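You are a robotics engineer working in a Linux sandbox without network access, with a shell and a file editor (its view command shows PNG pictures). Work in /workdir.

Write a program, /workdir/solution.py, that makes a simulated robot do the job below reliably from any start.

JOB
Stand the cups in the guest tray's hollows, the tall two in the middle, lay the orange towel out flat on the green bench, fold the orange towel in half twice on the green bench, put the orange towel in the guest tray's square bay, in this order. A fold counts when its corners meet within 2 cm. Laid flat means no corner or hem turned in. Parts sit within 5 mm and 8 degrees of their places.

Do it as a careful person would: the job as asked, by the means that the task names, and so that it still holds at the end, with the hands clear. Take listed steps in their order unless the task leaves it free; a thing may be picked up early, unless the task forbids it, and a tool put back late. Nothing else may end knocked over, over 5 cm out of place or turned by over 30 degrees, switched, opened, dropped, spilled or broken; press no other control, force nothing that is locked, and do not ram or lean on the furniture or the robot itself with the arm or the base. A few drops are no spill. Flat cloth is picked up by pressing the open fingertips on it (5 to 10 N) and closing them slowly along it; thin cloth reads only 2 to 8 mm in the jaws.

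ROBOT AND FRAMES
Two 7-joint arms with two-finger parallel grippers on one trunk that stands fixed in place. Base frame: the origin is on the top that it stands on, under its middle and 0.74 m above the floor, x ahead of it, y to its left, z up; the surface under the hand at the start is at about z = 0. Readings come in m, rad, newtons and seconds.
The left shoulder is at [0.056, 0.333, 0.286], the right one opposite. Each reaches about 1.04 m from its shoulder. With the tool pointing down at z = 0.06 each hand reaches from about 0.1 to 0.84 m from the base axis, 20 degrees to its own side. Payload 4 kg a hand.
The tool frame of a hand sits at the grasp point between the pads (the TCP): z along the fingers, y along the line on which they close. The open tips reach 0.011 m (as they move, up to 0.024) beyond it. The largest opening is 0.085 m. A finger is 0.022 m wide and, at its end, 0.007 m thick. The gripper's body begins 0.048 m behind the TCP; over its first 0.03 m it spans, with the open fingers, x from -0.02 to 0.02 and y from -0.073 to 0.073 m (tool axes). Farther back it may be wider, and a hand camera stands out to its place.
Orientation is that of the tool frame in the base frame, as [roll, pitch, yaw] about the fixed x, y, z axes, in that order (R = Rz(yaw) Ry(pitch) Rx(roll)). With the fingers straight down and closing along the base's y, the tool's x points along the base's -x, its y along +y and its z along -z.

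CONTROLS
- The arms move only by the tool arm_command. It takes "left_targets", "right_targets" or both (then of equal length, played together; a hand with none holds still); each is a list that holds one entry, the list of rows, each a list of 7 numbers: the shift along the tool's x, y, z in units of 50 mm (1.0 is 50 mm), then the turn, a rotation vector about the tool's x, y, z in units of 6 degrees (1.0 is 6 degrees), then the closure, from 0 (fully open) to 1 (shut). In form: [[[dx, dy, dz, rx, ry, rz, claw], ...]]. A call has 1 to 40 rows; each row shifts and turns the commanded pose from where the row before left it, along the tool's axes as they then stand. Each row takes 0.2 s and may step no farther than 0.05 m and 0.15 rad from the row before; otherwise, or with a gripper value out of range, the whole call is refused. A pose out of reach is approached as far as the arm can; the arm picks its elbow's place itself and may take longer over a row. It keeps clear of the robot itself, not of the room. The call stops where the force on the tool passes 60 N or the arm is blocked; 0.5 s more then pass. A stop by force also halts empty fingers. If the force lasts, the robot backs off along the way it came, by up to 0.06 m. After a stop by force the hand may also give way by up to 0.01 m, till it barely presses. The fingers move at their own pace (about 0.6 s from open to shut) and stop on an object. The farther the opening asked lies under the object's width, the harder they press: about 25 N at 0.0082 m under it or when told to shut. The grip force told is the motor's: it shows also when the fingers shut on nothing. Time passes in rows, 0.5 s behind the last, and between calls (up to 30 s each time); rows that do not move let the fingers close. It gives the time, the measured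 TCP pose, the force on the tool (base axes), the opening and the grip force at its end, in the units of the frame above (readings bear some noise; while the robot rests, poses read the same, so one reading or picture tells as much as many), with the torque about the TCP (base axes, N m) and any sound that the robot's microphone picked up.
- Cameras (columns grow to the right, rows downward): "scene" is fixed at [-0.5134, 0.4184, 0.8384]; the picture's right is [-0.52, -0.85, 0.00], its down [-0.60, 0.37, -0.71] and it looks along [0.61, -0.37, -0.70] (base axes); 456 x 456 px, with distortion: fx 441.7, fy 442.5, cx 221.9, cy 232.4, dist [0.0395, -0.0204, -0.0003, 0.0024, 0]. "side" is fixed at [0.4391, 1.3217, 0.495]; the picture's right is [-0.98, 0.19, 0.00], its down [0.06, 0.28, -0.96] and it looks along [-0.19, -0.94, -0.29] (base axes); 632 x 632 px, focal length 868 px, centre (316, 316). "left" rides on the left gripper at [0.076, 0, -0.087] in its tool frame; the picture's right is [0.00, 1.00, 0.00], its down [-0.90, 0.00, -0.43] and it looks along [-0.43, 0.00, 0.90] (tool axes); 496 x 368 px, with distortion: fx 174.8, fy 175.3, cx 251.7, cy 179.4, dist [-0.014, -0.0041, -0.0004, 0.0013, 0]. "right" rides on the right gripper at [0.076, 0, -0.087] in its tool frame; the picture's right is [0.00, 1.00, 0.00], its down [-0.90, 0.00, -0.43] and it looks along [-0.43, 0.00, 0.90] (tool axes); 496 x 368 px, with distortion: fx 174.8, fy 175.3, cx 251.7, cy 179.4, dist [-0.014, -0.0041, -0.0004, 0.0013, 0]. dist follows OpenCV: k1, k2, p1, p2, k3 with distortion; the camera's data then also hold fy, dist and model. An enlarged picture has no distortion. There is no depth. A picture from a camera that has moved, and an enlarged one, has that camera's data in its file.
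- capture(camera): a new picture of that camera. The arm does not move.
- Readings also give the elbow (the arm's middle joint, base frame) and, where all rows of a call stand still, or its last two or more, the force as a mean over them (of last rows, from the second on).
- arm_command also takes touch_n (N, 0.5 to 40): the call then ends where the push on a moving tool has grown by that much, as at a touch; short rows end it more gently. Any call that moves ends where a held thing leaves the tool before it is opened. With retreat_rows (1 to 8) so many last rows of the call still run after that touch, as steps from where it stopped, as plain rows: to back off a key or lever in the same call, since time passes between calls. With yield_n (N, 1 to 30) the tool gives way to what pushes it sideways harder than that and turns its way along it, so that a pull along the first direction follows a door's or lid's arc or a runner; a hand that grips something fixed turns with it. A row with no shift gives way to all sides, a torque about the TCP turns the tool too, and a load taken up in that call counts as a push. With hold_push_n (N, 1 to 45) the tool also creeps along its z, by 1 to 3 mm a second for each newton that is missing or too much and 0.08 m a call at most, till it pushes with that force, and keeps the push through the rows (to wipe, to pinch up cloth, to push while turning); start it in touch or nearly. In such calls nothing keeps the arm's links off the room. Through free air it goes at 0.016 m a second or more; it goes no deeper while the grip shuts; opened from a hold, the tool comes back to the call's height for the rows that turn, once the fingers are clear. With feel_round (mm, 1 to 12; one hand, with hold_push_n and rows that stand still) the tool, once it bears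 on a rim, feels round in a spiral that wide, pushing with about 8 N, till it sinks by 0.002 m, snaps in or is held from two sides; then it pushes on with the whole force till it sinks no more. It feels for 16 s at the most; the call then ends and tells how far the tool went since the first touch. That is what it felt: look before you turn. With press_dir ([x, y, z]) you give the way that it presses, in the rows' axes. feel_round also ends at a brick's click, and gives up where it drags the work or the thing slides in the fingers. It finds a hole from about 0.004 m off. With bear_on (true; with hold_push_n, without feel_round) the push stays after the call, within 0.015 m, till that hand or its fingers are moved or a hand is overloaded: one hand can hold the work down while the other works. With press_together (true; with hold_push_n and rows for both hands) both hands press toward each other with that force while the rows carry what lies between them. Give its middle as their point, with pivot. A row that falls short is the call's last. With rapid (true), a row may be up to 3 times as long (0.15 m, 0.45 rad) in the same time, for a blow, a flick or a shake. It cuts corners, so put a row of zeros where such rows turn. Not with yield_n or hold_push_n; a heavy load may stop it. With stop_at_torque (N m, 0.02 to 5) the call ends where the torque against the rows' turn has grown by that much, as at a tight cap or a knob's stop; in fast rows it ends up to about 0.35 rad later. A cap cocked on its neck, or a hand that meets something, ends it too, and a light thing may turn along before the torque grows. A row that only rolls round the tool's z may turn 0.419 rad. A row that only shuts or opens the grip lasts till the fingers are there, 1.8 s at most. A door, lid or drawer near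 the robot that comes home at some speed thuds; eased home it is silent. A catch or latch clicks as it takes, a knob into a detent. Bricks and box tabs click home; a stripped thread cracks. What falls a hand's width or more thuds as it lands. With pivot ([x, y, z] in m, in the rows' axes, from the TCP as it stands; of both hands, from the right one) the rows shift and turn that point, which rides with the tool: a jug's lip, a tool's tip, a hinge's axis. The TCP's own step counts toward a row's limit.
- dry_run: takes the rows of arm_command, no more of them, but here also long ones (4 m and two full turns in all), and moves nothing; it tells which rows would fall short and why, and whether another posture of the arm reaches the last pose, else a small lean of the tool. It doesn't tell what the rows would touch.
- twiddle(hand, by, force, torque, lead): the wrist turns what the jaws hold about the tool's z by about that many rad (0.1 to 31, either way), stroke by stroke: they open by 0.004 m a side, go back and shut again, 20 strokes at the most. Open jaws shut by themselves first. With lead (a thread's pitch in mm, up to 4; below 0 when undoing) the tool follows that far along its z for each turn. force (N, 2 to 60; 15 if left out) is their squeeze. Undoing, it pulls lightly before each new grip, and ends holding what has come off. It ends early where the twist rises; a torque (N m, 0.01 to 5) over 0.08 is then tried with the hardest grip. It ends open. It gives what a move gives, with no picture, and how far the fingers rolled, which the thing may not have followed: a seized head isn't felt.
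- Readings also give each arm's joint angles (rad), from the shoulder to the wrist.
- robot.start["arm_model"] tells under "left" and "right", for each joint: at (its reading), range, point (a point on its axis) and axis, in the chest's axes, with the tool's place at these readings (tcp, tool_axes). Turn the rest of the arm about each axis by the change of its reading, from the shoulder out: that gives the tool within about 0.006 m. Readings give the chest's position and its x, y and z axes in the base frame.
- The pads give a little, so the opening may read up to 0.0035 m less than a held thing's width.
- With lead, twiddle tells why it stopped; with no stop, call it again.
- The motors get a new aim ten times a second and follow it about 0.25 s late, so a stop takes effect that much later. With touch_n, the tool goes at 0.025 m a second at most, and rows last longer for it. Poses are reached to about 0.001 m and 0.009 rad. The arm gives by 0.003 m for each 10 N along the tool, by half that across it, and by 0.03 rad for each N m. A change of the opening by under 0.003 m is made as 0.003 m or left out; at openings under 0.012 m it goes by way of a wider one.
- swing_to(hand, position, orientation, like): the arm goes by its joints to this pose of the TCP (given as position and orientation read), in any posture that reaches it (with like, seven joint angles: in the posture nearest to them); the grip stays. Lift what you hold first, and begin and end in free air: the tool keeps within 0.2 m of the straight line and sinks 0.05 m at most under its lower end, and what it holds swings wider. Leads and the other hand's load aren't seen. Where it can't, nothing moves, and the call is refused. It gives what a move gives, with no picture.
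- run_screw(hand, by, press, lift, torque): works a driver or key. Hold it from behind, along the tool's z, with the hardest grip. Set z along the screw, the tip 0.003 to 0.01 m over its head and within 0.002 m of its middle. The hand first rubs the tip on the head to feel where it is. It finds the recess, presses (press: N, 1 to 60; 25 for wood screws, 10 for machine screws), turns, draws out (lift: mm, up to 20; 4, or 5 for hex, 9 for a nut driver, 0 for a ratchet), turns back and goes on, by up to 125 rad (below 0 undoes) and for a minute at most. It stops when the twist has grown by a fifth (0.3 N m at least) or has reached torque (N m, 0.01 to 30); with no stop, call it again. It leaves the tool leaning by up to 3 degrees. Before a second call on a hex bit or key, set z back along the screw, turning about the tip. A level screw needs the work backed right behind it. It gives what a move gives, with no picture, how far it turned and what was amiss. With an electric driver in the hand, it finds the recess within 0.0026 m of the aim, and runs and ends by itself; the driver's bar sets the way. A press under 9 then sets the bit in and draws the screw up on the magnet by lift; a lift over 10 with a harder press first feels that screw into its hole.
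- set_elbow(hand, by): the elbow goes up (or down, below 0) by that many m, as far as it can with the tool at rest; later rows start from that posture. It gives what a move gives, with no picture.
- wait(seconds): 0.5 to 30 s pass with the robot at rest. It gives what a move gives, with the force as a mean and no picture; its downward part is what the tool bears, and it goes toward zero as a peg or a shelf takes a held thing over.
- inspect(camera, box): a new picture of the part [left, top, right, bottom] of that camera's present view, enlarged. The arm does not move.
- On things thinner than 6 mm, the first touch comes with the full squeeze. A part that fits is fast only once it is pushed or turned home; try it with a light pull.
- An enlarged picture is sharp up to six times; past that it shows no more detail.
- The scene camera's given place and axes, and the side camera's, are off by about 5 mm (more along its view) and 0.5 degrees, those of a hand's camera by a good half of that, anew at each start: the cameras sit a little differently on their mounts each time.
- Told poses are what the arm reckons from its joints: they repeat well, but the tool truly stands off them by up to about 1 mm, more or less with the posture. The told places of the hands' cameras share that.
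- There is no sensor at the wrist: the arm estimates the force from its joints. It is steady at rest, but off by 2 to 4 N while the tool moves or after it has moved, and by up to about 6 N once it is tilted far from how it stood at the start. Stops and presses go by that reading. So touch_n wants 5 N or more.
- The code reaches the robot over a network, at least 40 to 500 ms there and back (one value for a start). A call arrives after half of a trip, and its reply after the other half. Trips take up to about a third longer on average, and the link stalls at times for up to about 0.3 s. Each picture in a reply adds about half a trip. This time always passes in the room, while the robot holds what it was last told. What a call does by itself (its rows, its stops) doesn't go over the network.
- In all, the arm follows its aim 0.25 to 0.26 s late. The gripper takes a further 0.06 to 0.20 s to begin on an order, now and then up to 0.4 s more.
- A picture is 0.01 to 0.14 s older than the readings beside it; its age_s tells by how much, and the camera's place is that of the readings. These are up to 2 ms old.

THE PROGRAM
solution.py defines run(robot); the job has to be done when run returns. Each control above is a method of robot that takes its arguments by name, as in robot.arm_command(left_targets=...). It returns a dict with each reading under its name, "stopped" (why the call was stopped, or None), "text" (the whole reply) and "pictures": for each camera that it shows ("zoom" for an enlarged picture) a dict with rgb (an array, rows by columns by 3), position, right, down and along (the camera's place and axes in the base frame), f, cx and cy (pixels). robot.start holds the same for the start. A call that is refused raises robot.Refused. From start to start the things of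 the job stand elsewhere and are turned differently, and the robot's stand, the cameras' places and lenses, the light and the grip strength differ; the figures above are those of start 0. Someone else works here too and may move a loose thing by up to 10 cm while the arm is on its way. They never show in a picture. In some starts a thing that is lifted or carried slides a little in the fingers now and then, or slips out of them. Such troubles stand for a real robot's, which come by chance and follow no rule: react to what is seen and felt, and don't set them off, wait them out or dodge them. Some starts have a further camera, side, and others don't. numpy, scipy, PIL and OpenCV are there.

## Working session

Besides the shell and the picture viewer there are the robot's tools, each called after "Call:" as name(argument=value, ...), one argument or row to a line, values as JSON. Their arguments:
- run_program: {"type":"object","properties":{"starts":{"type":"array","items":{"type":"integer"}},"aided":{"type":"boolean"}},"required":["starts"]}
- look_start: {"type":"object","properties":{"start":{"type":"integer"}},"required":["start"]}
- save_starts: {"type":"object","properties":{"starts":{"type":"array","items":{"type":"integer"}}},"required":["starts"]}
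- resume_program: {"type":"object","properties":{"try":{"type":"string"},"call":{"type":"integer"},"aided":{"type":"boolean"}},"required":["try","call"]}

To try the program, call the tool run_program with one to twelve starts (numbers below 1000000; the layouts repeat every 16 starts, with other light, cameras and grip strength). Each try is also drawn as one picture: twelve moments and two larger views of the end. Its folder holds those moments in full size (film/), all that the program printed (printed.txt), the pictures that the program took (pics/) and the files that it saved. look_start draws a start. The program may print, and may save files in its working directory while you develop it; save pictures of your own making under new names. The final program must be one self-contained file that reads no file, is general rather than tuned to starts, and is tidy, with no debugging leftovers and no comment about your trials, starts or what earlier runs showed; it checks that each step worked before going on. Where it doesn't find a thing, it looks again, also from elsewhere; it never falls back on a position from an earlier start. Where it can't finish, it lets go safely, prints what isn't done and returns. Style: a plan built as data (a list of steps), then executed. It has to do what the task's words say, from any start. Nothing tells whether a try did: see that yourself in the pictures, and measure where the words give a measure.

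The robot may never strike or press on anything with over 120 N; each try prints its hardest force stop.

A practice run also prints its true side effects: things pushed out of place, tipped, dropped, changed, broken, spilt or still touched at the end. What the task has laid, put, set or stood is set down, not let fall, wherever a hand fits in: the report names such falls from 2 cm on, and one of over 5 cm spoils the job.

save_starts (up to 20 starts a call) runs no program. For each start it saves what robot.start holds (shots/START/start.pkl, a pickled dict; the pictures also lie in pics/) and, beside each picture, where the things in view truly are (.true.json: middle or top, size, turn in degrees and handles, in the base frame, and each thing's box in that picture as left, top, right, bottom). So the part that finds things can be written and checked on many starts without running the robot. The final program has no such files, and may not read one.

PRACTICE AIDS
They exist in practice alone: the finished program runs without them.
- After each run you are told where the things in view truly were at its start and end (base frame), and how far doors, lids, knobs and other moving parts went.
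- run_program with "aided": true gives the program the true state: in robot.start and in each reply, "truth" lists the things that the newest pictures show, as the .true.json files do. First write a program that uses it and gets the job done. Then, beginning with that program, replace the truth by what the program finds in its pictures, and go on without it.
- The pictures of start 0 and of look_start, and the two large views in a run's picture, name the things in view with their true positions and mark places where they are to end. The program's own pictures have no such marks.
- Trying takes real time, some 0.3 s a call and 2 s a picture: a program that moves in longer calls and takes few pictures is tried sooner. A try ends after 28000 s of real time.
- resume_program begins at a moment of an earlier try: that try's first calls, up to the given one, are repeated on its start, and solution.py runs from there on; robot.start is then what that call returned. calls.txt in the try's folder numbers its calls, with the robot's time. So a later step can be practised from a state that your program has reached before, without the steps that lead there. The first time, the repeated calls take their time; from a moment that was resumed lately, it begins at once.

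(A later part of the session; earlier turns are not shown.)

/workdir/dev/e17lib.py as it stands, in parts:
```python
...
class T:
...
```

```bash
cd /workdir; cat > dev/f2b.py <<'EOF'
import sys,re,ast,glob,numpy as np
def G(l):
    m=re.match(r'GAPS (\S+) along (\[.*?\]) across (\[.*?\]) (\S+) (\S+) z (\[.*?\])',l)
    return np.array([-np.array(ast.literal_eval(m[3])),ast.literal_eval(m[2]),ast.literal_eval(m[6])]).T,m[5]
R=[]
for d in [d for r in sys.argv[1].split(',') for d in sorted(glob.glob(f'/workdir/runs/{r}_*'))]:
    L=open(d+'/log.txt').read().split('\n'); st=False; n=0
    for i,l in enumerate(L):
        if l.startswith('GAPS 1'): last,top=G(l); st=True; size=L[i+1][5:]
        if st and l.startswith('HELD') and L[i+1].startswith('GAPS pinched') and n==0:
            st=False; n+=1; s=np.argsort(last[:,1]); lo,hi=[p[np.argsort(last[p,2],kind='stable')] for p in (s[:2],s[2:])]
            C,t2=G(L[i+1]); T=[x for x in L[i-5:i] if x.startswith('  t')][-2:]
            P=[1000*np.array(ast.literal_eval(re.search(r'r (\[.*?\])',x)[1])) for x in T]; g=re.findall(r' g([\d.]+)',T[1])[1]
            w=ast.literal_eval(l[5:])[0]; F=re.findall(r'F(\[.*?\])',T[0])[1]
            R.append((w,f"{d.split('/')[-1][:3]} {d.split('start')[1]:>3} w{w*1e4:.0f} g{g:>5} low {last[hi[0],1]-P[1][1]:.1f} up {last[hi[1],1]-P[1][1]:.1f} upz {last[hi[1],2]} far {P[1][1]-last[lo[0],1]:.1f} dx {abs(last[hi[0],0]-P[1][0]):.1f} {abs(last[hi[1],0]-P[1][0]):.1f} z {P[0][2]:.1f} {P[1][2]:.1f} F{F} pz {C[hi[0],2]} {C[hi[1],2]} top {t2}"))
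for w,r in sorted(R): print(r)
EOF
python3 dev/f2b.py 069,070,071,072,073; python3 dev/vm.py 4 380 'runs/073_start28[0357]/v*_fold1.png' 'runs/073_start277/v0[5-9]_s.png' 2>&1 | tail -3; cat dev/vm.py
```

```text
070 234 w27 g 40.6 low 42.0 up 35.0 upz 4 far 235.0 dx 42.3 45.3 z 20.5 28.3 F[-1.9,-1.1,4.9] pz 11 31 top 0.032
071 244 w27 g 34.4 low 39.5 up 38.5 upz 11 far 235.5 dx 46.5 43.5 z 20.8 28.9 F[-0.8,0.7,5.8] pz 9 34 top 0.034
071 249 w27 g 29.2 low 42.3 up 36.3 upz 8 far 235.7 dx 46.5 43.5 z 21.1 28.8 F[-1.0,-0.2,5.8] pz 11 33 top 0.033
071 253 w27 g 41.8 low 40.2 up 37.2 upz 9 far 234.8 dx 45.1 44.1 z 20.0 28.0 F[1.2,-1.0,4.2] pz 9 33 top 0.033
071 255 w27 g 32.7 low 41.4 up 33.4 upz 15 far 235.6 dx 42.9 41.9 z 20.6 28.7 F[-1.2,-3.4,5.0] pz 12 30 top 0.03
072 256 w27 g 36.8 low 43.6 up 36.6 upz 14 far 233.4 dx 45.6 42.6 z 20.6 28.0 F[-0.4,-3.0,5.2] pz 7 32 top 0.032
072 258 w27 g 31.8 low 43.5 up 36.5 upz 12 far 234.5 dx 47.1 43.1 z 21.0 28.8 F[-1.3,-1.4,5.4] pz 5 34 top 0.034
072 266 w27 g 32.0 low 40.1 up 37.1 upz 4 far 235.9 dx 41.7 42.7 z 21.2 29.5 F[0.5,-0.5,6.9] pz 8 30 top 0.031
073 275 w27 g 26.3 low 45.0 up 40.0 upz 8 far 232.0 dx 43.5 43.5 z 20.9 28.0 F[-1.9,-1.1,9.7] pz 8 31 top 0.031
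073 285 w27 g 30.8 low 40.7 up 30.7 upz 12 far 236.3 dx 46.2 46.2 z 20.6 28.0 F[1.0,0.2,6.4] pz 2 24 top 0.03
069 211 w28 g 25.7 low 42.5 up 35.5 upz 5 far 235.5 dx 48.7 47.7 z 20.6 28.9 F[-0.1,0.8,3.1] pz 5 31 top 0.031
069 212 w28 g 23.7 low 42.3 up 40.3 upz 7 far 233.7 dx 41.0 46.0 z 20.7 28.1 F[-1.8,0.5,5.2] pz 14 32 top 0.032
069 216 w28 g 25.8 low 43.5 up 37.5 upz 3 far 233.5 dx 45.6 38.6 z 20.7 28.9 F[1.0,0.5,4.4] pz 9 31 top 0.032
070 233 w28 g 28.0 low 43.3 up 38.3 upz 3 far 233.7 dx 45.9 46.9 z 21.4 29.2 F[-2.8,-0.9,7.0] pz 7 30 top 0.031
070 238 w28 g 27.1 low 40.7 up 36.7 upz 12 far 234.3 dx 45.9 44.9 z 20.7 28.9 F[-1.0,-0.4,4.1] pz 10 33 top 0.033
071 254 w28 g 31.1 low 41.6 up 33.6 upz 10 far 235.4 dx 46.1 45.1 z 20.3 28.1 F[-1.9,-0.8,2.7] pz 3 32 top 0.032
073 278 w28 g 33.8 low 41.0 up 36.0 upz 12 far 233.0 dx 46.4 41.4 z 20.6 28.8 F[-3.5,-1.8,4.4] pz 11 32 top 0.032
069 209 w29 g 24.6 low 42.4 up 36.4 upz 10 far 234.6 dx 42.7 43.7 z 21.1 28.7 F[-1.7,0.0,7.5] pz 4 30 top 0.03
069 217 w29 g 23.4 low 35.0 up 39.0 upz 1 far 235.0 dx 49.5 43.5 z 20.2 28.2 F[-1.5,0.3,4.3] pz 30 12 top 0.031
069 219 w29 g 26.4 low 42.4 up 37.4 upz 4 far 233.6 dx 47.5 49.5 z 20.1 27.1 F[-0.7,-1.3,3.8] pz 5 30 top 0.03
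070 227 w29 g 27.2 low 41.9 up 34.9 upz 7 far 234.1 dx 49.5 46.5 z 20.9 28.1 F[0.9,0.2,7.0] pz 6 30 top 0.031
070 230 w29 g 43.1 low 40.6 up 37.6 upz 7 far 235.4 dx 46.7 48.7 z 21.0 29.0 F[-0.5,-0.5,4.9] pz 9 32 top 0.032
071 240 w29 g 25.3 low 41.8 up 34.8 upz 4 far 236.2 dx 46.1 39.1 z 20.9 28.6 F[-2.1,2.0,4.6] pz 8 33 top 0.033
071 245 w29 g 30.5 low 41.3 up 37.3 upz 14 far 234.7 dx 47.8 44.8 z 20.8 28.4 F[0.2,-0.9,7.7] pz 10 33 top 0.033
071 251 w29 g 31.0 low 42.5 up 38.5 upz 3 far 233.5 dx 43.9 47.9 z 20.9 29.3 F[-0.3,0.0,4.4] pz 10 32 top 0.032
072 257 w29 g 27.4 low 43.4 up 36.4 upz 5 far 234.6 dx 38.6 43.6 z 20.7 28.2 F[0.3,0.5,4.3] pz 10 34 top 0.034
072 261 w29 g 27.4 low 41.0 up 39.0 upz 12 far 233.0 dx 47.0 43.0 z 21.0 29.1 F[0.3,-0.5,5.3] pz 6 35 top 0.035
072 262 w29 g 30.7 low 41.6 up 38.6 upz 5 far 234.4 dx 43.4 46.4 z 20.9 29.1 F[-0.8,-0.7,3.8] pz 7 33 top 0.033
072 265 w29 g 31.2 low 43.5 up 37.5 upz 4 far 233.5 dx 45.8 47.8 z 21.4 28.9 F[-1.5,-1.2,6.9] pz 5 32 top 0.032
073 276 w29 g 44.1 low 42.3 up 35.3 upz 11 far 235.7 dx 43.4 42.4 z 21.0 29.2 F[-2.6,-3.0,4.9] pz 7 34 top 0.034
073 279 w29 g 26.8 low 34.1 up 42.1 upz 1 far 234.9 dx 47.7 42.7 z 20.8 28.3 F[0.1,-1.2,5.7] pz 26 13 top 0.03
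072 264 w30 g 30.3 low 42.3 up 39.3 upz 6 far 233.7 dx 47.2 44.2 z 20.6 27.7 F[1.2,0.4,6.2] pz 6 32 top 0.032
070 235 w31 g  8.1 low 42.6 up 38.6 upz 2 far 233.4 dx 42.4 47.4 z 20.7 28.5 F[-1.4,-1.9,5.3] pz 9 30 top 0.03
069 214 w32 g 11.2 low 41.0 up 36.0 upz 6 far 234.0 dx 41.8 45.8 z 20.8 28.5 F[-1.1,-0.7,4.8] pz 12 29 top 0.03
070 231 w32 g 14.3 low 38.6 up 35.6 upz 2 far 234.4 dx 42.5 48.5 z 20.4 28.7 F[0.1,-0.5,4.9] pz 16 33 top 0.033
070 232 w32 g 20.4 low 41.9 up 36.9 upz 2 far 235.1 dx 45.2 46.2 z 20.7 28.9 F[-0.3,1.0,6.1] pz 10 32 top 0.032
070 237 w32 g 23.1 low 43.4 up 34.4 upz 12 far 233.6 dx 46.5 44.5 z 20.8 28.9 F[-0.5,0.8,4.8] pz 6 33 top 0.033
073 272 w32 g 12.0 low 42.6 up 36.6 upz 10 far 232.4 dx 44.4 45.4 z 21.0 28.9 F[0.2,-0.7,5.2] pz 11 34 top 0.034
073 281 w32 g  8.3 low 43.1 up 39.1 upz 6 far 233.9 dx 49.4 46.4 z 21.0 28.9 F[-1.8,-0.2,4.8] pz 8 32 top 0.032
073 282 w32 g 13.4 low 39.6 up 39.6 upz 3 far 234.4 dx 44.2 46.2 z 20.3 28.2 F[-3.1,0.0,4.4] pz 15 30 top 0.031
072 268 w33 g 20.0 low 40.3 up 37.3 upz 3 far 233.7 dx 45.4 49.4 z 20.7 28.8 F[-0.2,-0.7,5.5] pz 7 28 top 0.03
069 218 w35 g  5.3 low 40.9 up 38.9 upz 3 far 233.1 dx 47.1 47.1 z 21.4 29.5 F[-2.0,-2.6,7.4] pz 12 35 top 0.035
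071 246 w36 g  5.3 low 42.0 up 37.0 upz 3 far 235.0 dx 45.5 46.5 z 20.9 29.1 F[-1.1,-0.5,7.2] pz 6 31 top 0.032
072 263 w43 g 36.9 low 42.5 up 37.5 upz 3 far 234.5 dx 46.9 47.9 z 20.8 28.7 F[-1.1,-3.9,3.3] pz 5 14 top 0.027
070 228 w44 g 37.7 low 42.4 up 40.4 upz 9 far 234.6 dx 46.4 44.4 z 20.9 29.7 F[0.4,1.2,5.3] pz 6 37 top 0.037
070 224 w46 g 12.9 low 37.6 up 39.6 upz 1 far 234.4 dx 43.5 39.5 z 20.9 30.3 F[0.1,-2.9,6.3] pz 43 22 top 0.043
070 229 w48 g 29.5 low 42.3 up 37.3 upz 13 far 234.7 dx 41.1 43.1 z 20.7 31.2 F[-0.5,0.6,6.8] pz 17 28 top 0.031
072 259 w63 g 33.3 low 39.2 up 40.2 upz 5 far 233.8 dx 45.7 47.7 z 21.0 28.5 F[-1.2,-0.5,5.6] pz 11 32 top 0.032
071 252 w72 g 12.6 low 39.2 up 42.2 upz 2 far 237.8 dx 45.3 45.3 z 21.2 29.0 F[-1.4,-0.1,6.0] pz 10 17 top 0.028
073 280 w76 g 30.9 low 42.6 up 34.6 upz 5 far 233.4 dx 43.2 46.2 z 20.9 29.2 F[-0.1,0.5,6.2] pz 11 16 top 0.025
069 208 w79 g 27.7 low 42.7 up 40.7 upz 3 far 234.3 dx 43.8 41.8 z 20.0 28.2 F[0.5,-0.2,4.4] pz 10 18 top 0.035
069 213 w80 g 30.7 low 43.9 up 37.9 upz 7 far 232.1 dx 46.2 47.2 z 21.1 29.4 F[-2.7,-1.4,4.7] pz 10 35 top 0.035
073 287 w84 g 24.1 low 39.8 up 38.8 upz 3 far 236.2 dx 46.2 48.2 z 21.2 28.4 F[0.4,-0.3,6.0] pz 10 13 top 0.026
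073 283 w92 g 27.6 low 42.3 up 39.3 upz 3 far 233.7 dx 47.4 48.4 z 20.6 27.6 F[-1.3,0.6,5.0] pz 13 23 top 0.027
072 267 w108 g 24.2 low 42.8 up 39.8 upz 6 far 234.2 dx 41.4 47.4 z 20.7 28.9 F[0.3,1.4,4.0] pz 19 32 top 0.032
    ims+=[ims[0]*0]*(-len(ims)%n); cv2.imwrite('/workdir/tmp/m.png',np.vstack([np.hstack(ims[i:i+n]) for i in range(0,len(ims),n)]))
          ~~~^^^
IndexError: list index out of range
"""vm.py n w files...: montage of raw pictures from v*.pkl / c*.pkl:k"""
import sys,pickle,glob,numpy as np,cv2
n,w=int(sys.argv[1]),int(sys.argv[2]); ims=[]
for a in sys.argv[3:]:
    g,_,k=a.partition(':')
    for f in sorted(glob.glob('/workdir/runs/'+g)):
        if f.endswith('png'): L=[cv2.imread(f)]
        else:
            d=pickle.load(open(f,'rb')); L=[np.asarray(v['rgb'])[...,::-1] for v in ([d['views'][int(i)] for i in k if int(i)<len(d['views'])] if 'views' in d else [d])]
        for im in L:
            s=w/max(im.shape[:2]); im=cv2.resize(np.ascontiguousarray(im),None,fx=s,fy=s,interpolation=cv2.INTER_AREA); c=np.zeros((w,w,3),np.uint8); c[:im.shape[0],:im.shape[1]]=im[:w,:w]
            cv2.putText(c,f.split('start')[-1][:-4],(3,14),0,0.5,(255,0,0),1); ims.append(c)
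ims+=[ims[0]*0]*(-len(ims)%n); cv2.imwrite('/workdir/tmp/m.png',np.vstack([np.hstack(ims[i:i+n]) for i in range(0,len(ims),n)]))
```

```bash
cd /workdir; grep -n "hand, bite\|bite, tilt\|bite =" dev/src_v{42,50,55,56,63,67,68,70}/50_fold.py | cut -c1-170; python3 dev/f2b.py 050,051,052,053,054,055,056,057,058,059,063,064 2>&1 | cut -c1-130;  python3 dev/vm.py 4 380 '073_start28[0357]/v*_fold1.png' '073_start277/v0[5-9]_s.png'
```

```text
dev/src_v42/50_fold.py:95:    rig, bite, tilt = job.rig, (0.042, 0.036)[KK % 2], 0.8
dev/src_v42/50_fold.py:120:    rig, bite = job.rig, 0.042
dev/src_v50/50_fold.py:95:    rig, hand, bite = job.rig, "right", 0.042
dev/src_v50/50_fold.py:133:    rig, bite = job.rig, 0.029
dev/src_v55/50_fold.py:82:    rig, hand, bite = job.rig, "right", 0.042
dev/src_v56/50_fold.py:79:    rig, hand, bite = job.rig, "right", 0.042
dev/src_v63/50_fold.py:79:    rig, hand, bite = job.rig, "right", 0.042
dev/src_v67/50_fold.py:79:    rig, hand, bite = job.rig, "right", 0.042
dev/src_v70/50_fold.py:84:    rig, hand, bite, tilt = job.rig, "right", 0.042, 0.7
056  74 w27 g 36.1 low 42.1 up 35.1 upz 2 far 235.9 dx 33.8 36.8 z 20.3 28.5 F[0.3,-0.2,3.8] pz 4 33 top 0.033
056  75 w27 g 22.9 low 34.2 up 39.2 upz 1 far 235.8 dx 35.8 29.8 z 20.7 29.0 F[-0.5,-0.5,4.6] pz 34 7 top 0.034
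063  78 w27 g 36.2 low 39.7 up 36.7 upz 5 far 235.3 dx 30.1 35.1 z 20.7 28.2 F[-0.1,-1.5,6.4] pz 5 32 top 0.032
053  51 w28 g 25.9 low 42.9 up 35.9 upz 7 far 234.1 dx 34.8 35.8 z 20.5 28.0 F[-0.2,1.8,5.0] pz 6 33 top 0.033
053  63 w28 g 35.8 low 42.6 up 32.6 upz 12 far 235.4 dx 35.7 29.7 z 21.1 28.8 F[-1.3,-1.8,5.7] pz 8 32 top 0.032
056  70 w28 g 29.5 low 42.8 up 38.8 upz 5 far 234.2 dx 34.8 36.8 z 21.0 28.9 F[-0.6,-2.4,3.5] pz 6 32 top 0.032
063  80 w28 g 28.1 low 43.1 up 40.1 upz 3 far 234.9 dx 32.4 28.4 z 21.1 29.1 F[-0.7,-0.2,5.5] pz 5 33 top 0.033
063  81 w28 g 28.9 low 41.2 up 38.2 upz 13 far 232.8 dx 30.4 28.4 z 20.7 27.5 F[-1.6,0.9,7.1] pz 5 37 top 0.037
064  81 w28 g 29.0 low 40.2 up 35.2 upz 11 far 233.8 dx 22.0 31.0 z 20.6 28.7 F[-0.6,-1.0,5.1] pz 26 15 top 0.032
064  90 w28 g 34.0 low 41.2 up 34.2 upz 4 far 234.8 dx 32.9 36.9 z 21.0 28.1 F[-0.3,0.5,5.8] pz 4 32 top 0.032
053  50 w29 g 31.4 low 43.3 up 36.3 upz 12 far 232.7 dx 31.2 33.2 z 20.6 28.5 F[0.3,-0.6,5.6] pz 6 36 top 0.036
056  64 w29 g 44.1 low 42.0 up 36.0 upz 3 far 235.0 dx 34.3 32.3 z 21.0 28.5 F[0.3,-0.3,6.7] pz 7 32 top 0.032
056  67 w29 g 38.8 low 42.4 up 31.4 upz 7 far 235.6 dx 28.2 32.2 z 20.6 27.8 F[0.0,-1.4,6.1] pz 3 30 top 0.03
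056  69 w29 g 32.9 low 39.0 up 38.0 upz 8 far 235.0 dx 30.3 35.3 z 20.3 27.8 F[0.2,-0.5,4.3] pz 6 31 top 0.031
063  77 w29 g 44.8 low 44.7 up 37.7 upz 13 far 233.3 dx 33.0 31.0 z 20.6 28.5 F[0.4,-0.1,3.6] pz 4 33 top 0.033
063  86 w29 g 40.5 low 39.2 up 37.2 upz 8 far 234.8 dx 36.4 33.4 z 20.9 29.2 F[-0.4,-1.3,3.7] pz 8 31 top 0.032
064  86 w29 g 39.8 low 42.1 up 37.1 upz 3 far 235.9 dx 48.0 50.0 z 20.9 28.4 F[0.5,-0.6,4.2] pz 5 31 top 0.031
056  72 w30 g 25.8 low 41.5 up 35.5 upz 3 far 235.5 dx 30.2 30.2 z 20.6 27.8 F[-0.8,-2.2,7.1] pz 4 32 top 0.032
063  83 w30 g 21.5 low 40.7 up 32.7 upz 7 far 236.3 dx 32.1 35.1 z 20.5 28.2 F[-1.0,0.3,6.7] pz 5 32 top 0.032
053  49 w31 g 30.7 low 36.8 up 39.8 upz 3 far 235.2 dx 31.3 37.3 z 20.2 27.6 F[2.6,-0.2,6.6] pz 4 11 top 0.027
056  71 w31 g 23.8 low 33.5 up 39.5 upz 1 far 235.5 dx 35.4 31.4 z 20.5 28.5 F[-3.4,0.4,4.9] pz 32 6 top 0.032
053  57 w32 g 12.8 low 39.9 up 34.9 upz 13 far 235.1 dx 29.9 34.9 z 20.6 28.8 F[-0.2,1.7,6.4] pz 7 33 top 0.033
056  65 w32 g 24.2 low 40.2 up 36.2 upz 7 far 234.8 dx 28.7 33.7 z 20.8 28.5 F[-0.2,-1.1,4.9] pz 6 37 top 0.037
056  66 w32 g 22.6 low 43.3 up 35.3 upz 10 far 230.7 dx 34.6 36.6 z 20.7 28.3 F[-0.2,-0.6,6.2] pz 4 33 top 0.033
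063  79 w32 g 18.2 low 42.2 up 36.2 upz 4 far 235.8 dx 32.2 36.2 z 21.5 29.4 F[-1.2,0.1,5.2] pz 5 34 top 0.034
063  87 w32 g 27.1 low 41.1 up 35.1 upz 4 far 234.9 dx 34.9 34.9 z 20.8 29.6 F[-1.1,-2.4,6.8] pz 7 32 top 0.033
064  82 w32 g 22.6 low 42.8 up 36.8 upz 12 far 233.2 dx 32.9 35.9 z 20.2 27.7 F[-1.2,-1.6,6.3] pz 6 35 top 0.035
063  84 w33 g  7.5 low 38.9 up 36.9 upz 10 far 236.1 dx 28.4 32.4 z 21.4 29.6 F[0.1,1.6,5.0] pz 7 37 top 0.037
064  84 w33 g  8.1 low 40.5 up 35.5 upz 17 far 235.5 dx 28.3 26.3 z 21.1 29.0 F[0.4,-0.9,6.3] pz 7 34 top 0.034
064  83 w34 g  4.6 low 40.4 up 38.4 upz 9 far 234.6 dx 43.6 48.6 z 20.7 28.5 F[-1.0,-0.9,5.3] pz 13 31 top 0.031
056  73 w35 g  7.6 low 43.1 up 38.1 upz 3 far 233.9 dx 35.3 36.3 z 20.5 27.3 F[-1.7,-0.9,5.4] pz 3 31 top 0.031
053  55 w36 g  7.1 low 37.2 up 42.2 upz 2 far 238.8 dx 28.0 36.0 z 21.0 28.2 F[0.3,-1.4,5.8] pz 6 15 top 0.029
056  68 w36 g  2.2 low 42.5 up 37.5 upz 5 far 235.5 dx 33.6 36.6 z 20.9 28.7 F[-0.1,-0.8,7.1] pz 4 32 top 0.032
064  80 w36 g  5.6 low 42.9 up 41.9 upz 2 far 234.1 dx 43.9 45.9 z 21.2 29.2 F[-0.3,-0.6,6.3] pz 7 16 top 0.032
064  88 w36 g 10.0 low 42.2 up 44.2 upz 1 far 232.8 dx 29.1 26.1 z 21.0 28.8 F[-1.1,-1.4,4.6] pz 13 6 top 0.03
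064  89 w36 g  4.2 low 41.6 up 37.6 upz 9 far 234.4 dx 51.7 50.7 z 20.1 27.2 F[1.4,0.9,3.5] pz 13 26 top 0.03
064  91 w36 g 27.7 low 39.0 up 38.0 upz 2 far 234.0 dx 28.8 36.8 z 20.5 28.7 F[-1.9,0.2,5.7] pz 3 12 top 0.029
063  76 w37 g 23.5 low 38.3 up 40.3 upz 18 far 237.7 dx 33.4 35.4 z 20.7 28.5 F[0.2,-0.2,2.7] pz 3 33 top 0.033
053  62 w45 g 11.8 low 39.4 up 38.4 upz 2 far 232.6 dx 33.4 40.4 z 20.8 29.0 F[-1.1,-1.7,7.1] pz 3 11 top 0.025
053  56 w76 g 34.4 low 43.1 up 39.1 upz 3 far 235.9 dx 33.9 30.9 z 20.7 28.3 F[-0.4,-0.1,4.5] pz 7 19 top 0.032
063  85 w92 g 31.1 low 41.7 up 40.7 upz 7 far 233.3 dx 33.0 33.0 z 21.2 29.1 F[-0.5,-2.8,6.3] pz 15 39 top 0.039
064  85 w97 g 39.8 low 43.1 up 31.1 upz 19 far 228.9 dx 34.1 36.1 z 20.4 27.7 F[-0.7,-2.1,7.7] pz 1 42 top 0.042
063  82 w100 g 21.0 low 41.1 up 40.1 upz 9 far 235.9 dx 35.1 40.1 z 20.3 28.4 F[-0.5,-1.6,6.0] pz 4 29 top 0.029
053  52 w101 g 27.8 low 39.3 up 39.3 upz 11 far 235.7 dx 34.6 32.6 z 20.3 28.6 F[-1.0,-0.5,5.5] pz 18 40 top 0.04
064  87 w109 g 22.5 low 41.3 up 38.3 upz 3 far 234.7 dx 30.2 32.2 z 20.8 27.8 F[-1.6,-1.5,6.5] pz 14 26 top 0.026
```

View /workdir/tmp/m.png

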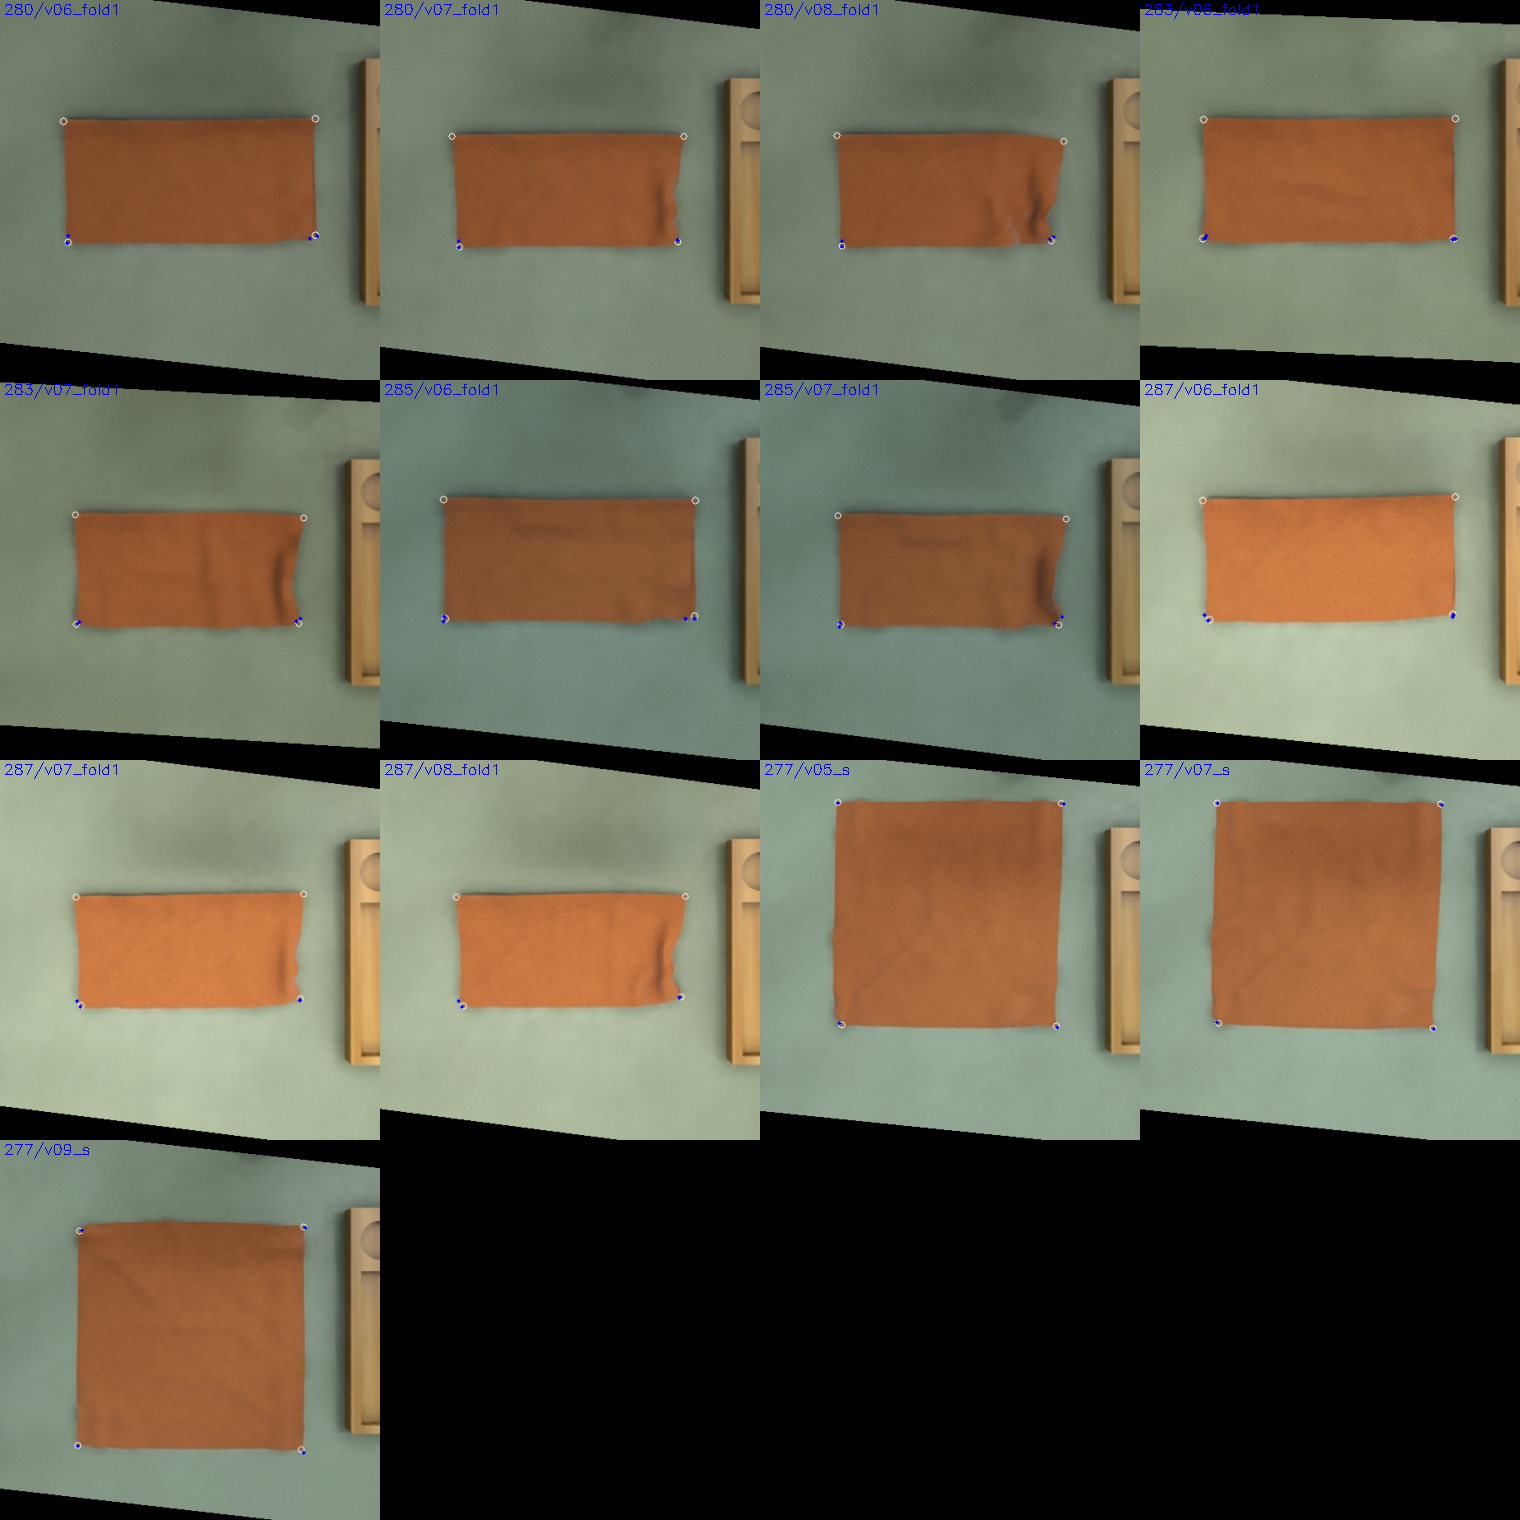

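```bash
cd /workdir; wc -l src/*.py; cat src/50_fold.py
```

```text
  486 src/10_core.py
  169 src/20_tray.py
   82 src/22_cups.py
  118 src/24_cupmove.py
  126 src/26_cupdo.py
  162 src/30_outline.py
   59 src/40_cloth.py
  196 src/45_spread.py
  112 src/48_corners.py
  203 src/50_fold.py
  118 src/60_plan.py
 1831 total

# ---------------------------------------------------------------- folding the towel

FINGER_HALF = 0.011                  # half the width of a fingertip
CLEAR = 0.014                        # how far outside a hem the finger that sweeps it up comes down
ARC = 0.057                          # how high a hem rises over the ends of its way
FOLDING = ((0.2, 0.132), (0.17, 0.116), (0.12, 0.102), (0.06, 0.054), (0.02, 0.02), (0.0, 0.012))  # run to go, height
STROKE = ((-0.038, 0.08), (-0.038, 0.03), (-0.038, 0.012), (0.044, 0.009), (0.044, 0.08))  # run, height
PLEAT, WAD = 0.004, 0.02             # jaws this far apart hold a pleat as well, which pulls the corners awry, or a wad


@dataclass
class Sweep:
    """A grip on the border of a stack of layers. One finger pins the stack, `bite` inside its border; the other comes
    down outside it, lower by `step`, and sweeps the border up against the first."""
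    border: np.ndarray
    inward: np.ndarray
    bite: float
    step: float

    @property
    def pin(self):
        return self.border + self.bite * self.inward

    @property
    def start(self):
        return self.pose(bearing(self.inward) + np.pi / 2, self.bite + CLEAR, 0.0)

    def pose(self, heading, opening, z):
        """The hand with its pinning finger at height z."""
        roll = self.step / (max(opening, 0.016) + 0.007)
        return Pose(self.pin - self.inward * opening / 2, z - roll * opening / 2, heading, opening,
                    roll=roll * (leftward(toward(heading)) @ self.inward))


def sweep_up(rig, hand, sweep, starts, thickness, depth, widest):
    """Take this grip while the other hand, if it has a start too, holds the cloth down. Tells whether the jaws hold
    more than the top layer and yet no wad; if not, lets go again."""
    lows = press_on(rig, {h: p.shifted(up=FINGER_HALF * abs(p.lean)) for h, p in starts.items()}, thickness, depth)
    low = lows[hand]
    way = [sweep.pose(low.heading, opening, low.z + abs(low.roll) * low.opening / 2).but(lean=low.lean)
           for opening in np.linspace(low.opening, 0, round(low.opening / 0.004) + 1)]
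    way += [way[-1].shifted(up=up) for up in (0.0, 0.0, depth, depth + 0.004)]
    rig.move({h: way if h == hand else [p] * len(way) for h, p in lows.items()})
    note('HELD', [rig.width(hand)]); gaps(rig, 'pinched')  # DEV
    if holds(rig, hand, 1.6) and rig.width(hand) < widest:
        return True
    smooth_out(rig, {hand: low.opening}, {hand: sweep.inward}, thickness)
    return False


def wipe_over(rig, way):
    """Open both hands, and wipe the ridge that they held over toward `way` with the fingers that are behind it."""
    ways = {}
    for h in HANDS:
        apart = rig.pose[h].shifted(0.003 * way).but(opening=0.03)
        wiped = apart.shifted(0.035 * way, 0.004)
        ways[h] = [rig.pose[h].blend(apart, 0.5), apart, apart, wiped, wiped.but(z=0.06), wiped.but(z=ABOVE)]
    rig.move(ways, step=0.015)


def fold_once(job):
    """Both hands lift the middle line till the halves hang side by side, and lay them down together."""
    rig, way = job.rig, AHEAD * (job.laid.onward if job.laid else -1)
    a, b, c, d = from_side(job.towel.quad, -LEFT)
    ends = {"right": (a + b) / 2, "left": (c + d) / 2}
    line = unit(ends["left"] - ends["right"])
    crease, ways = job.work + 0.065 * way, {}
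    for h in HANDS:
        grip = Pose(ends[h] - SIDE[h] * 0.02 * line, 0.0, bearing(line), 0.036)
        last = Pose(crease + SIDE[h] * (dist(*ends.values()) / 2 - 0.02) * LEFT, 0.0, np.pi / 2, 0.0)
        laying = [last.shifted(-way * run).but(z=z) for run, z in FOLDING]
        ways[h] = [grip, grip.but(opening=0.0).blend(laying[0], 0.3).but(z=0.08)] + laying + [laying[-1].shifted(0.04 * way)]
    ways = rig.fit_all(ways)
    if len(pinch(rig, together(ways, 0))) < 2:
        return smooth_out(rig, {h: 0.04 for h in HANDS})
    job.folds, job.laid, job.towel_left = 1, Laid(crease, way[0], False), (job.work, 0.18)
    rig.move({h: poses[1:3] for h, poses in ways.items()}, step=0.025)
    rig.move({h: poses[3:-1] for h, poses in ways.items()}, step=0.02)
    wipe_over(rig, way)


def fold_again(job):
    """The right hand turns the strip's end that is near the tray over onto its far end, like a page, and strokes it down."""
    rig, hand, bite, tilt = job.rig, "right", 0.042, 0.7
    a, b, c, d = from_side(job.towel.quad, LEFT)
    outward, to_hems = leftward(unit(c - d)), job.laid.onward * unit(c - d)
    sweep = Sweep((a + b) / 2 + 0.016 * job.laid.onward * unit(b - a), leftward(unit(b - a)), bite, LAYER)
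    start = Pose(sweep.pin, 0.02, sweep.start.heading, 0.0)
    end = Pose((c + d) / 2 + 0.014 * to_hems - 0.032 * outward, 0.014, start.heading + wrap(bearing(outward) - bearing(sweep.inward)), 0.0)
    roll = -tilt * (leftward(toward(end.heading)) @ outward)
    arc = [start.blend(end, (1 - np.cos(t)) / 2).shifted(up=ARC * np.sin(t)).but(roll=roll * min(t / 1.9, 1))
           for t in np.linspace(0, np.pi, 17)]
    apart = arc[-1].shifted(-0.01 * np.cos(tilt) * outward, 0.01 * np.sin(tilt)).but(opening=0.02)
    off = [arc[-1].blend(apart, 0.5), apart, apart] + [apart.shifted(0.052 * outward, up) for up in (0.029, 0.06)]
    down = [end.shifted(outward * run + 0.012 * to_hems).but(z=z) for run, z in STROKE]
    way = rig.fit_all({hand: [sweep.start] + arc + off + down})[hand]
    if sweep_up(rig, hand, sweep, {hand: way[0]}, 1.3 * LAYER, 0.0045, (PLEAT if job.attempts < 2 else WAD) * (KK % 2 == 0 or job.attempts > 0)):
        job.folds, job.towel_left = 2, ((a + b + 3 * c + 3 * d) / 8, 0.14)
        rig.go(hand, *way[1:1 + len(arc)], step=0.02)
        gaps(rig, 'end')  # DEV
        rig.go(hand, *way[1 + len(arc):-len(down)], step=0.012)
        gaps(rig, 'free')  # DEV
        rig.go(hand, *way[-len(down):], step=0.015)


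def stroke(rig, sweep, openings, height, depth):
    """With the pinning finger pressed on cloth at this height, move the other one through these openings."""
    way = rig.fit_all({"left": [sweep.pose(sweep.start.heading, opening, 0.0) for opening in openings]})["left"]
    low = press_on(rig, {"left": way[0]}, height, depth)["left"]
    way = [p.shifted(up=low.z - way[0].z) for p in way]
    rig.go("left", *way, *(way[-1].shifted(up=up) for up in (0.0, 0.002, 0.01, 0.04, 0.1)))


def mend_corner(job):
    """At the corner that gapes most: where the top layer ends short, pin the lower ones and draw it toward their hems;
    else pin the towel and comb out over the corner, just above the layers."""
    worst = np.argmax(gaps_at_corners(job))
    (corner, axes), tips = open_corners(job)[worst], job.tips[worst]
    top, hem = max(tips[tips[:, 2] > tips[-1, 2] - 0.004], key=lambda tip: tip[0]), tips[:2, 0].min()
    short = top[0] - hem
    if job.folds == 2 and short > 0.0105:
        inside, side, step = 0.016, 0.022, -0.003
        note('VAR draw', short, inside, side, step)  # DEV
        pin = corner + np.array([hem + 0.005, max(top[1], tips[0, 1]) + side]) @ axes
        openings = np.linspace(short + inside - 0.005, inside + 0.001, max(2, int((short - 0.006) / 0.0033) + 1))
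        stroke(job.rig, Sweep(pin, -axes[0], 0.0, step), openings, job.tray.floor(corner) + 1.3 * LAYER, PRESS)
    else:
        note('VAR comb')  # DEV
        inward = unit(axes.sum(axis=0))
        stroke(job.rig, Sweep(corner + MAX_OPENING * inward, inward, 0.0, -0.005), np.linspace(0.016, MAX_OPENING, 11), stack_height(job), 0.002)


def has_size(towel, length, width, over):
    """Whether the outline is about a rectangle of this size."""
    excess = np.sort(np.linalg.norm(towel.quad - np.roll(towel.quad, 1, 0), axis=1)) - [width, width, length, length]
    return excess.min() > -0.016 and excess.max() < over


def folded_once(job):
    return job.folds > 0 and has_size(job.towel, TOWEL_SIDE, TOWEL_SIDE / 2, 0.022)


def folded_twice(job):
    return job.folds == 2 and has_size(job.towel, TOWEL_SIDE / 2, TOWEL_SIDE / 2, 0.03)


# ---------------------------------------------------------------- putting the towel in the bay

def look_at_bay(job):
    look_at_tray(job, BAY, 0.24)


def waits_on_bench(job):
    return folded_twice(job) and not job.tray.covers(job.towel.line, 0.0).any()


def lies_in_bay(job):
    return folded_twice(job) and job.tray.in_bay(job.towel.line, 0.015).all()


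def carry_to_bay(job):
    """Take the packet by its fold while the right hand holds its corners down, and draw it over the rim into the bay."""
    rig, bite, aside = job.rig, 0.021, job.laid.onward * 0.025
    way = max(TRAY_SIDES @ job.tray.axes, key=lambda side: side @ LEFT)
    a, b, c, d = from_side(job.towel.quad, way)
    sweep = Sweep((a + b) / 2 + aside * unit(b - a), leftward(unit(b - a)), bite, 2 * LAYER)
    lifted = Pose(sweep.pin + 0.02 * way, 0.015, sweep.start.heading, 0.0)
    end = Pose(job.tray.bay + way * (dist(a + b, c + d) / 4 - bite + 0.008) + 0.8 * aside * leftward(way), BAY_FLOOR + 0.01,
               lifted.heading + wrap(bearing(-way) - bearing(sweep.inward)), 0.0)
    rim = (end.xy - job.tray.centre) @ way + TRAY_HALF[1]
    over = [end.shifted(-way * run).but(z=z) for run, z in ((rim + 0.04, 0.04), (rim - 0.03, 0.04), (0.03, 0.028), (0, end.z))]
    apart = end.shifted(way * 0.012).but(opening=0.04)
    off = [end.blend(apart, 0.5), apart, apart, apart, apart.shifted(up=0.02), apart.shifted(up=0.08)]
    corner, axes = open_corners(job)[0]
    holding = Pose(corner + [0.028, 0.032] @ axes, 0.0, bearing(-sweep.inward), 0.0, -0.2)
    ways = rig.fit_all({"left": [sweep.start, lifted] + over + off, "right": [holding]})
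    if sweep_up(rig, "left", sweep, together(ways, 0), 2.7 * LAYER, 0.004, WAD):
        rig.park("right")
        job.towel_left = job.tray.bay, 0.14
        rig.go("left", *ways["left"][1:], step=0.015)


def skew(job):
    """How far the packet is turned against the tray."""
    a, b, c, d = job.towel.quad
    return wrap(bearing(a - b + d - c + leftward(c - b + d - a)) - job.tray.yaw, np.pi / 2)


def lies_square(job):
    return dist(job.towel.quad.mean(axis=0), job.tray.bay) < 0.0035 and abs(skew(job)) < np.radians(4)


def slide_to_middle(job):
    """Press on the packet with both fingers and slide it to the middle of the bay."""
    rig, middle = job.rig, job.towel.quad.mean(axis=0)
    start = Pose(middle, 0.0, job.tray.yaw + np.pi / 2, 0.07)
    start, end = rig.fit_all({"left": [start, start.but(xy=job.tray.bay, heading=start.heading - skew(job))]})["left"]
    low = press_on(rig, {"left": start}, stack_height(job) + 0.001, 0.001)["left"]
    job.towel_left = job.tray.bay, 0.14
    rig.go("left", low, *(end.but(z=low.z + up) for up in (0.0, 0.0, 0.004)), step=0.005)
    rig.go("left", end.but(z=ABOVE))
    note('VAR slide')  # DEV
```

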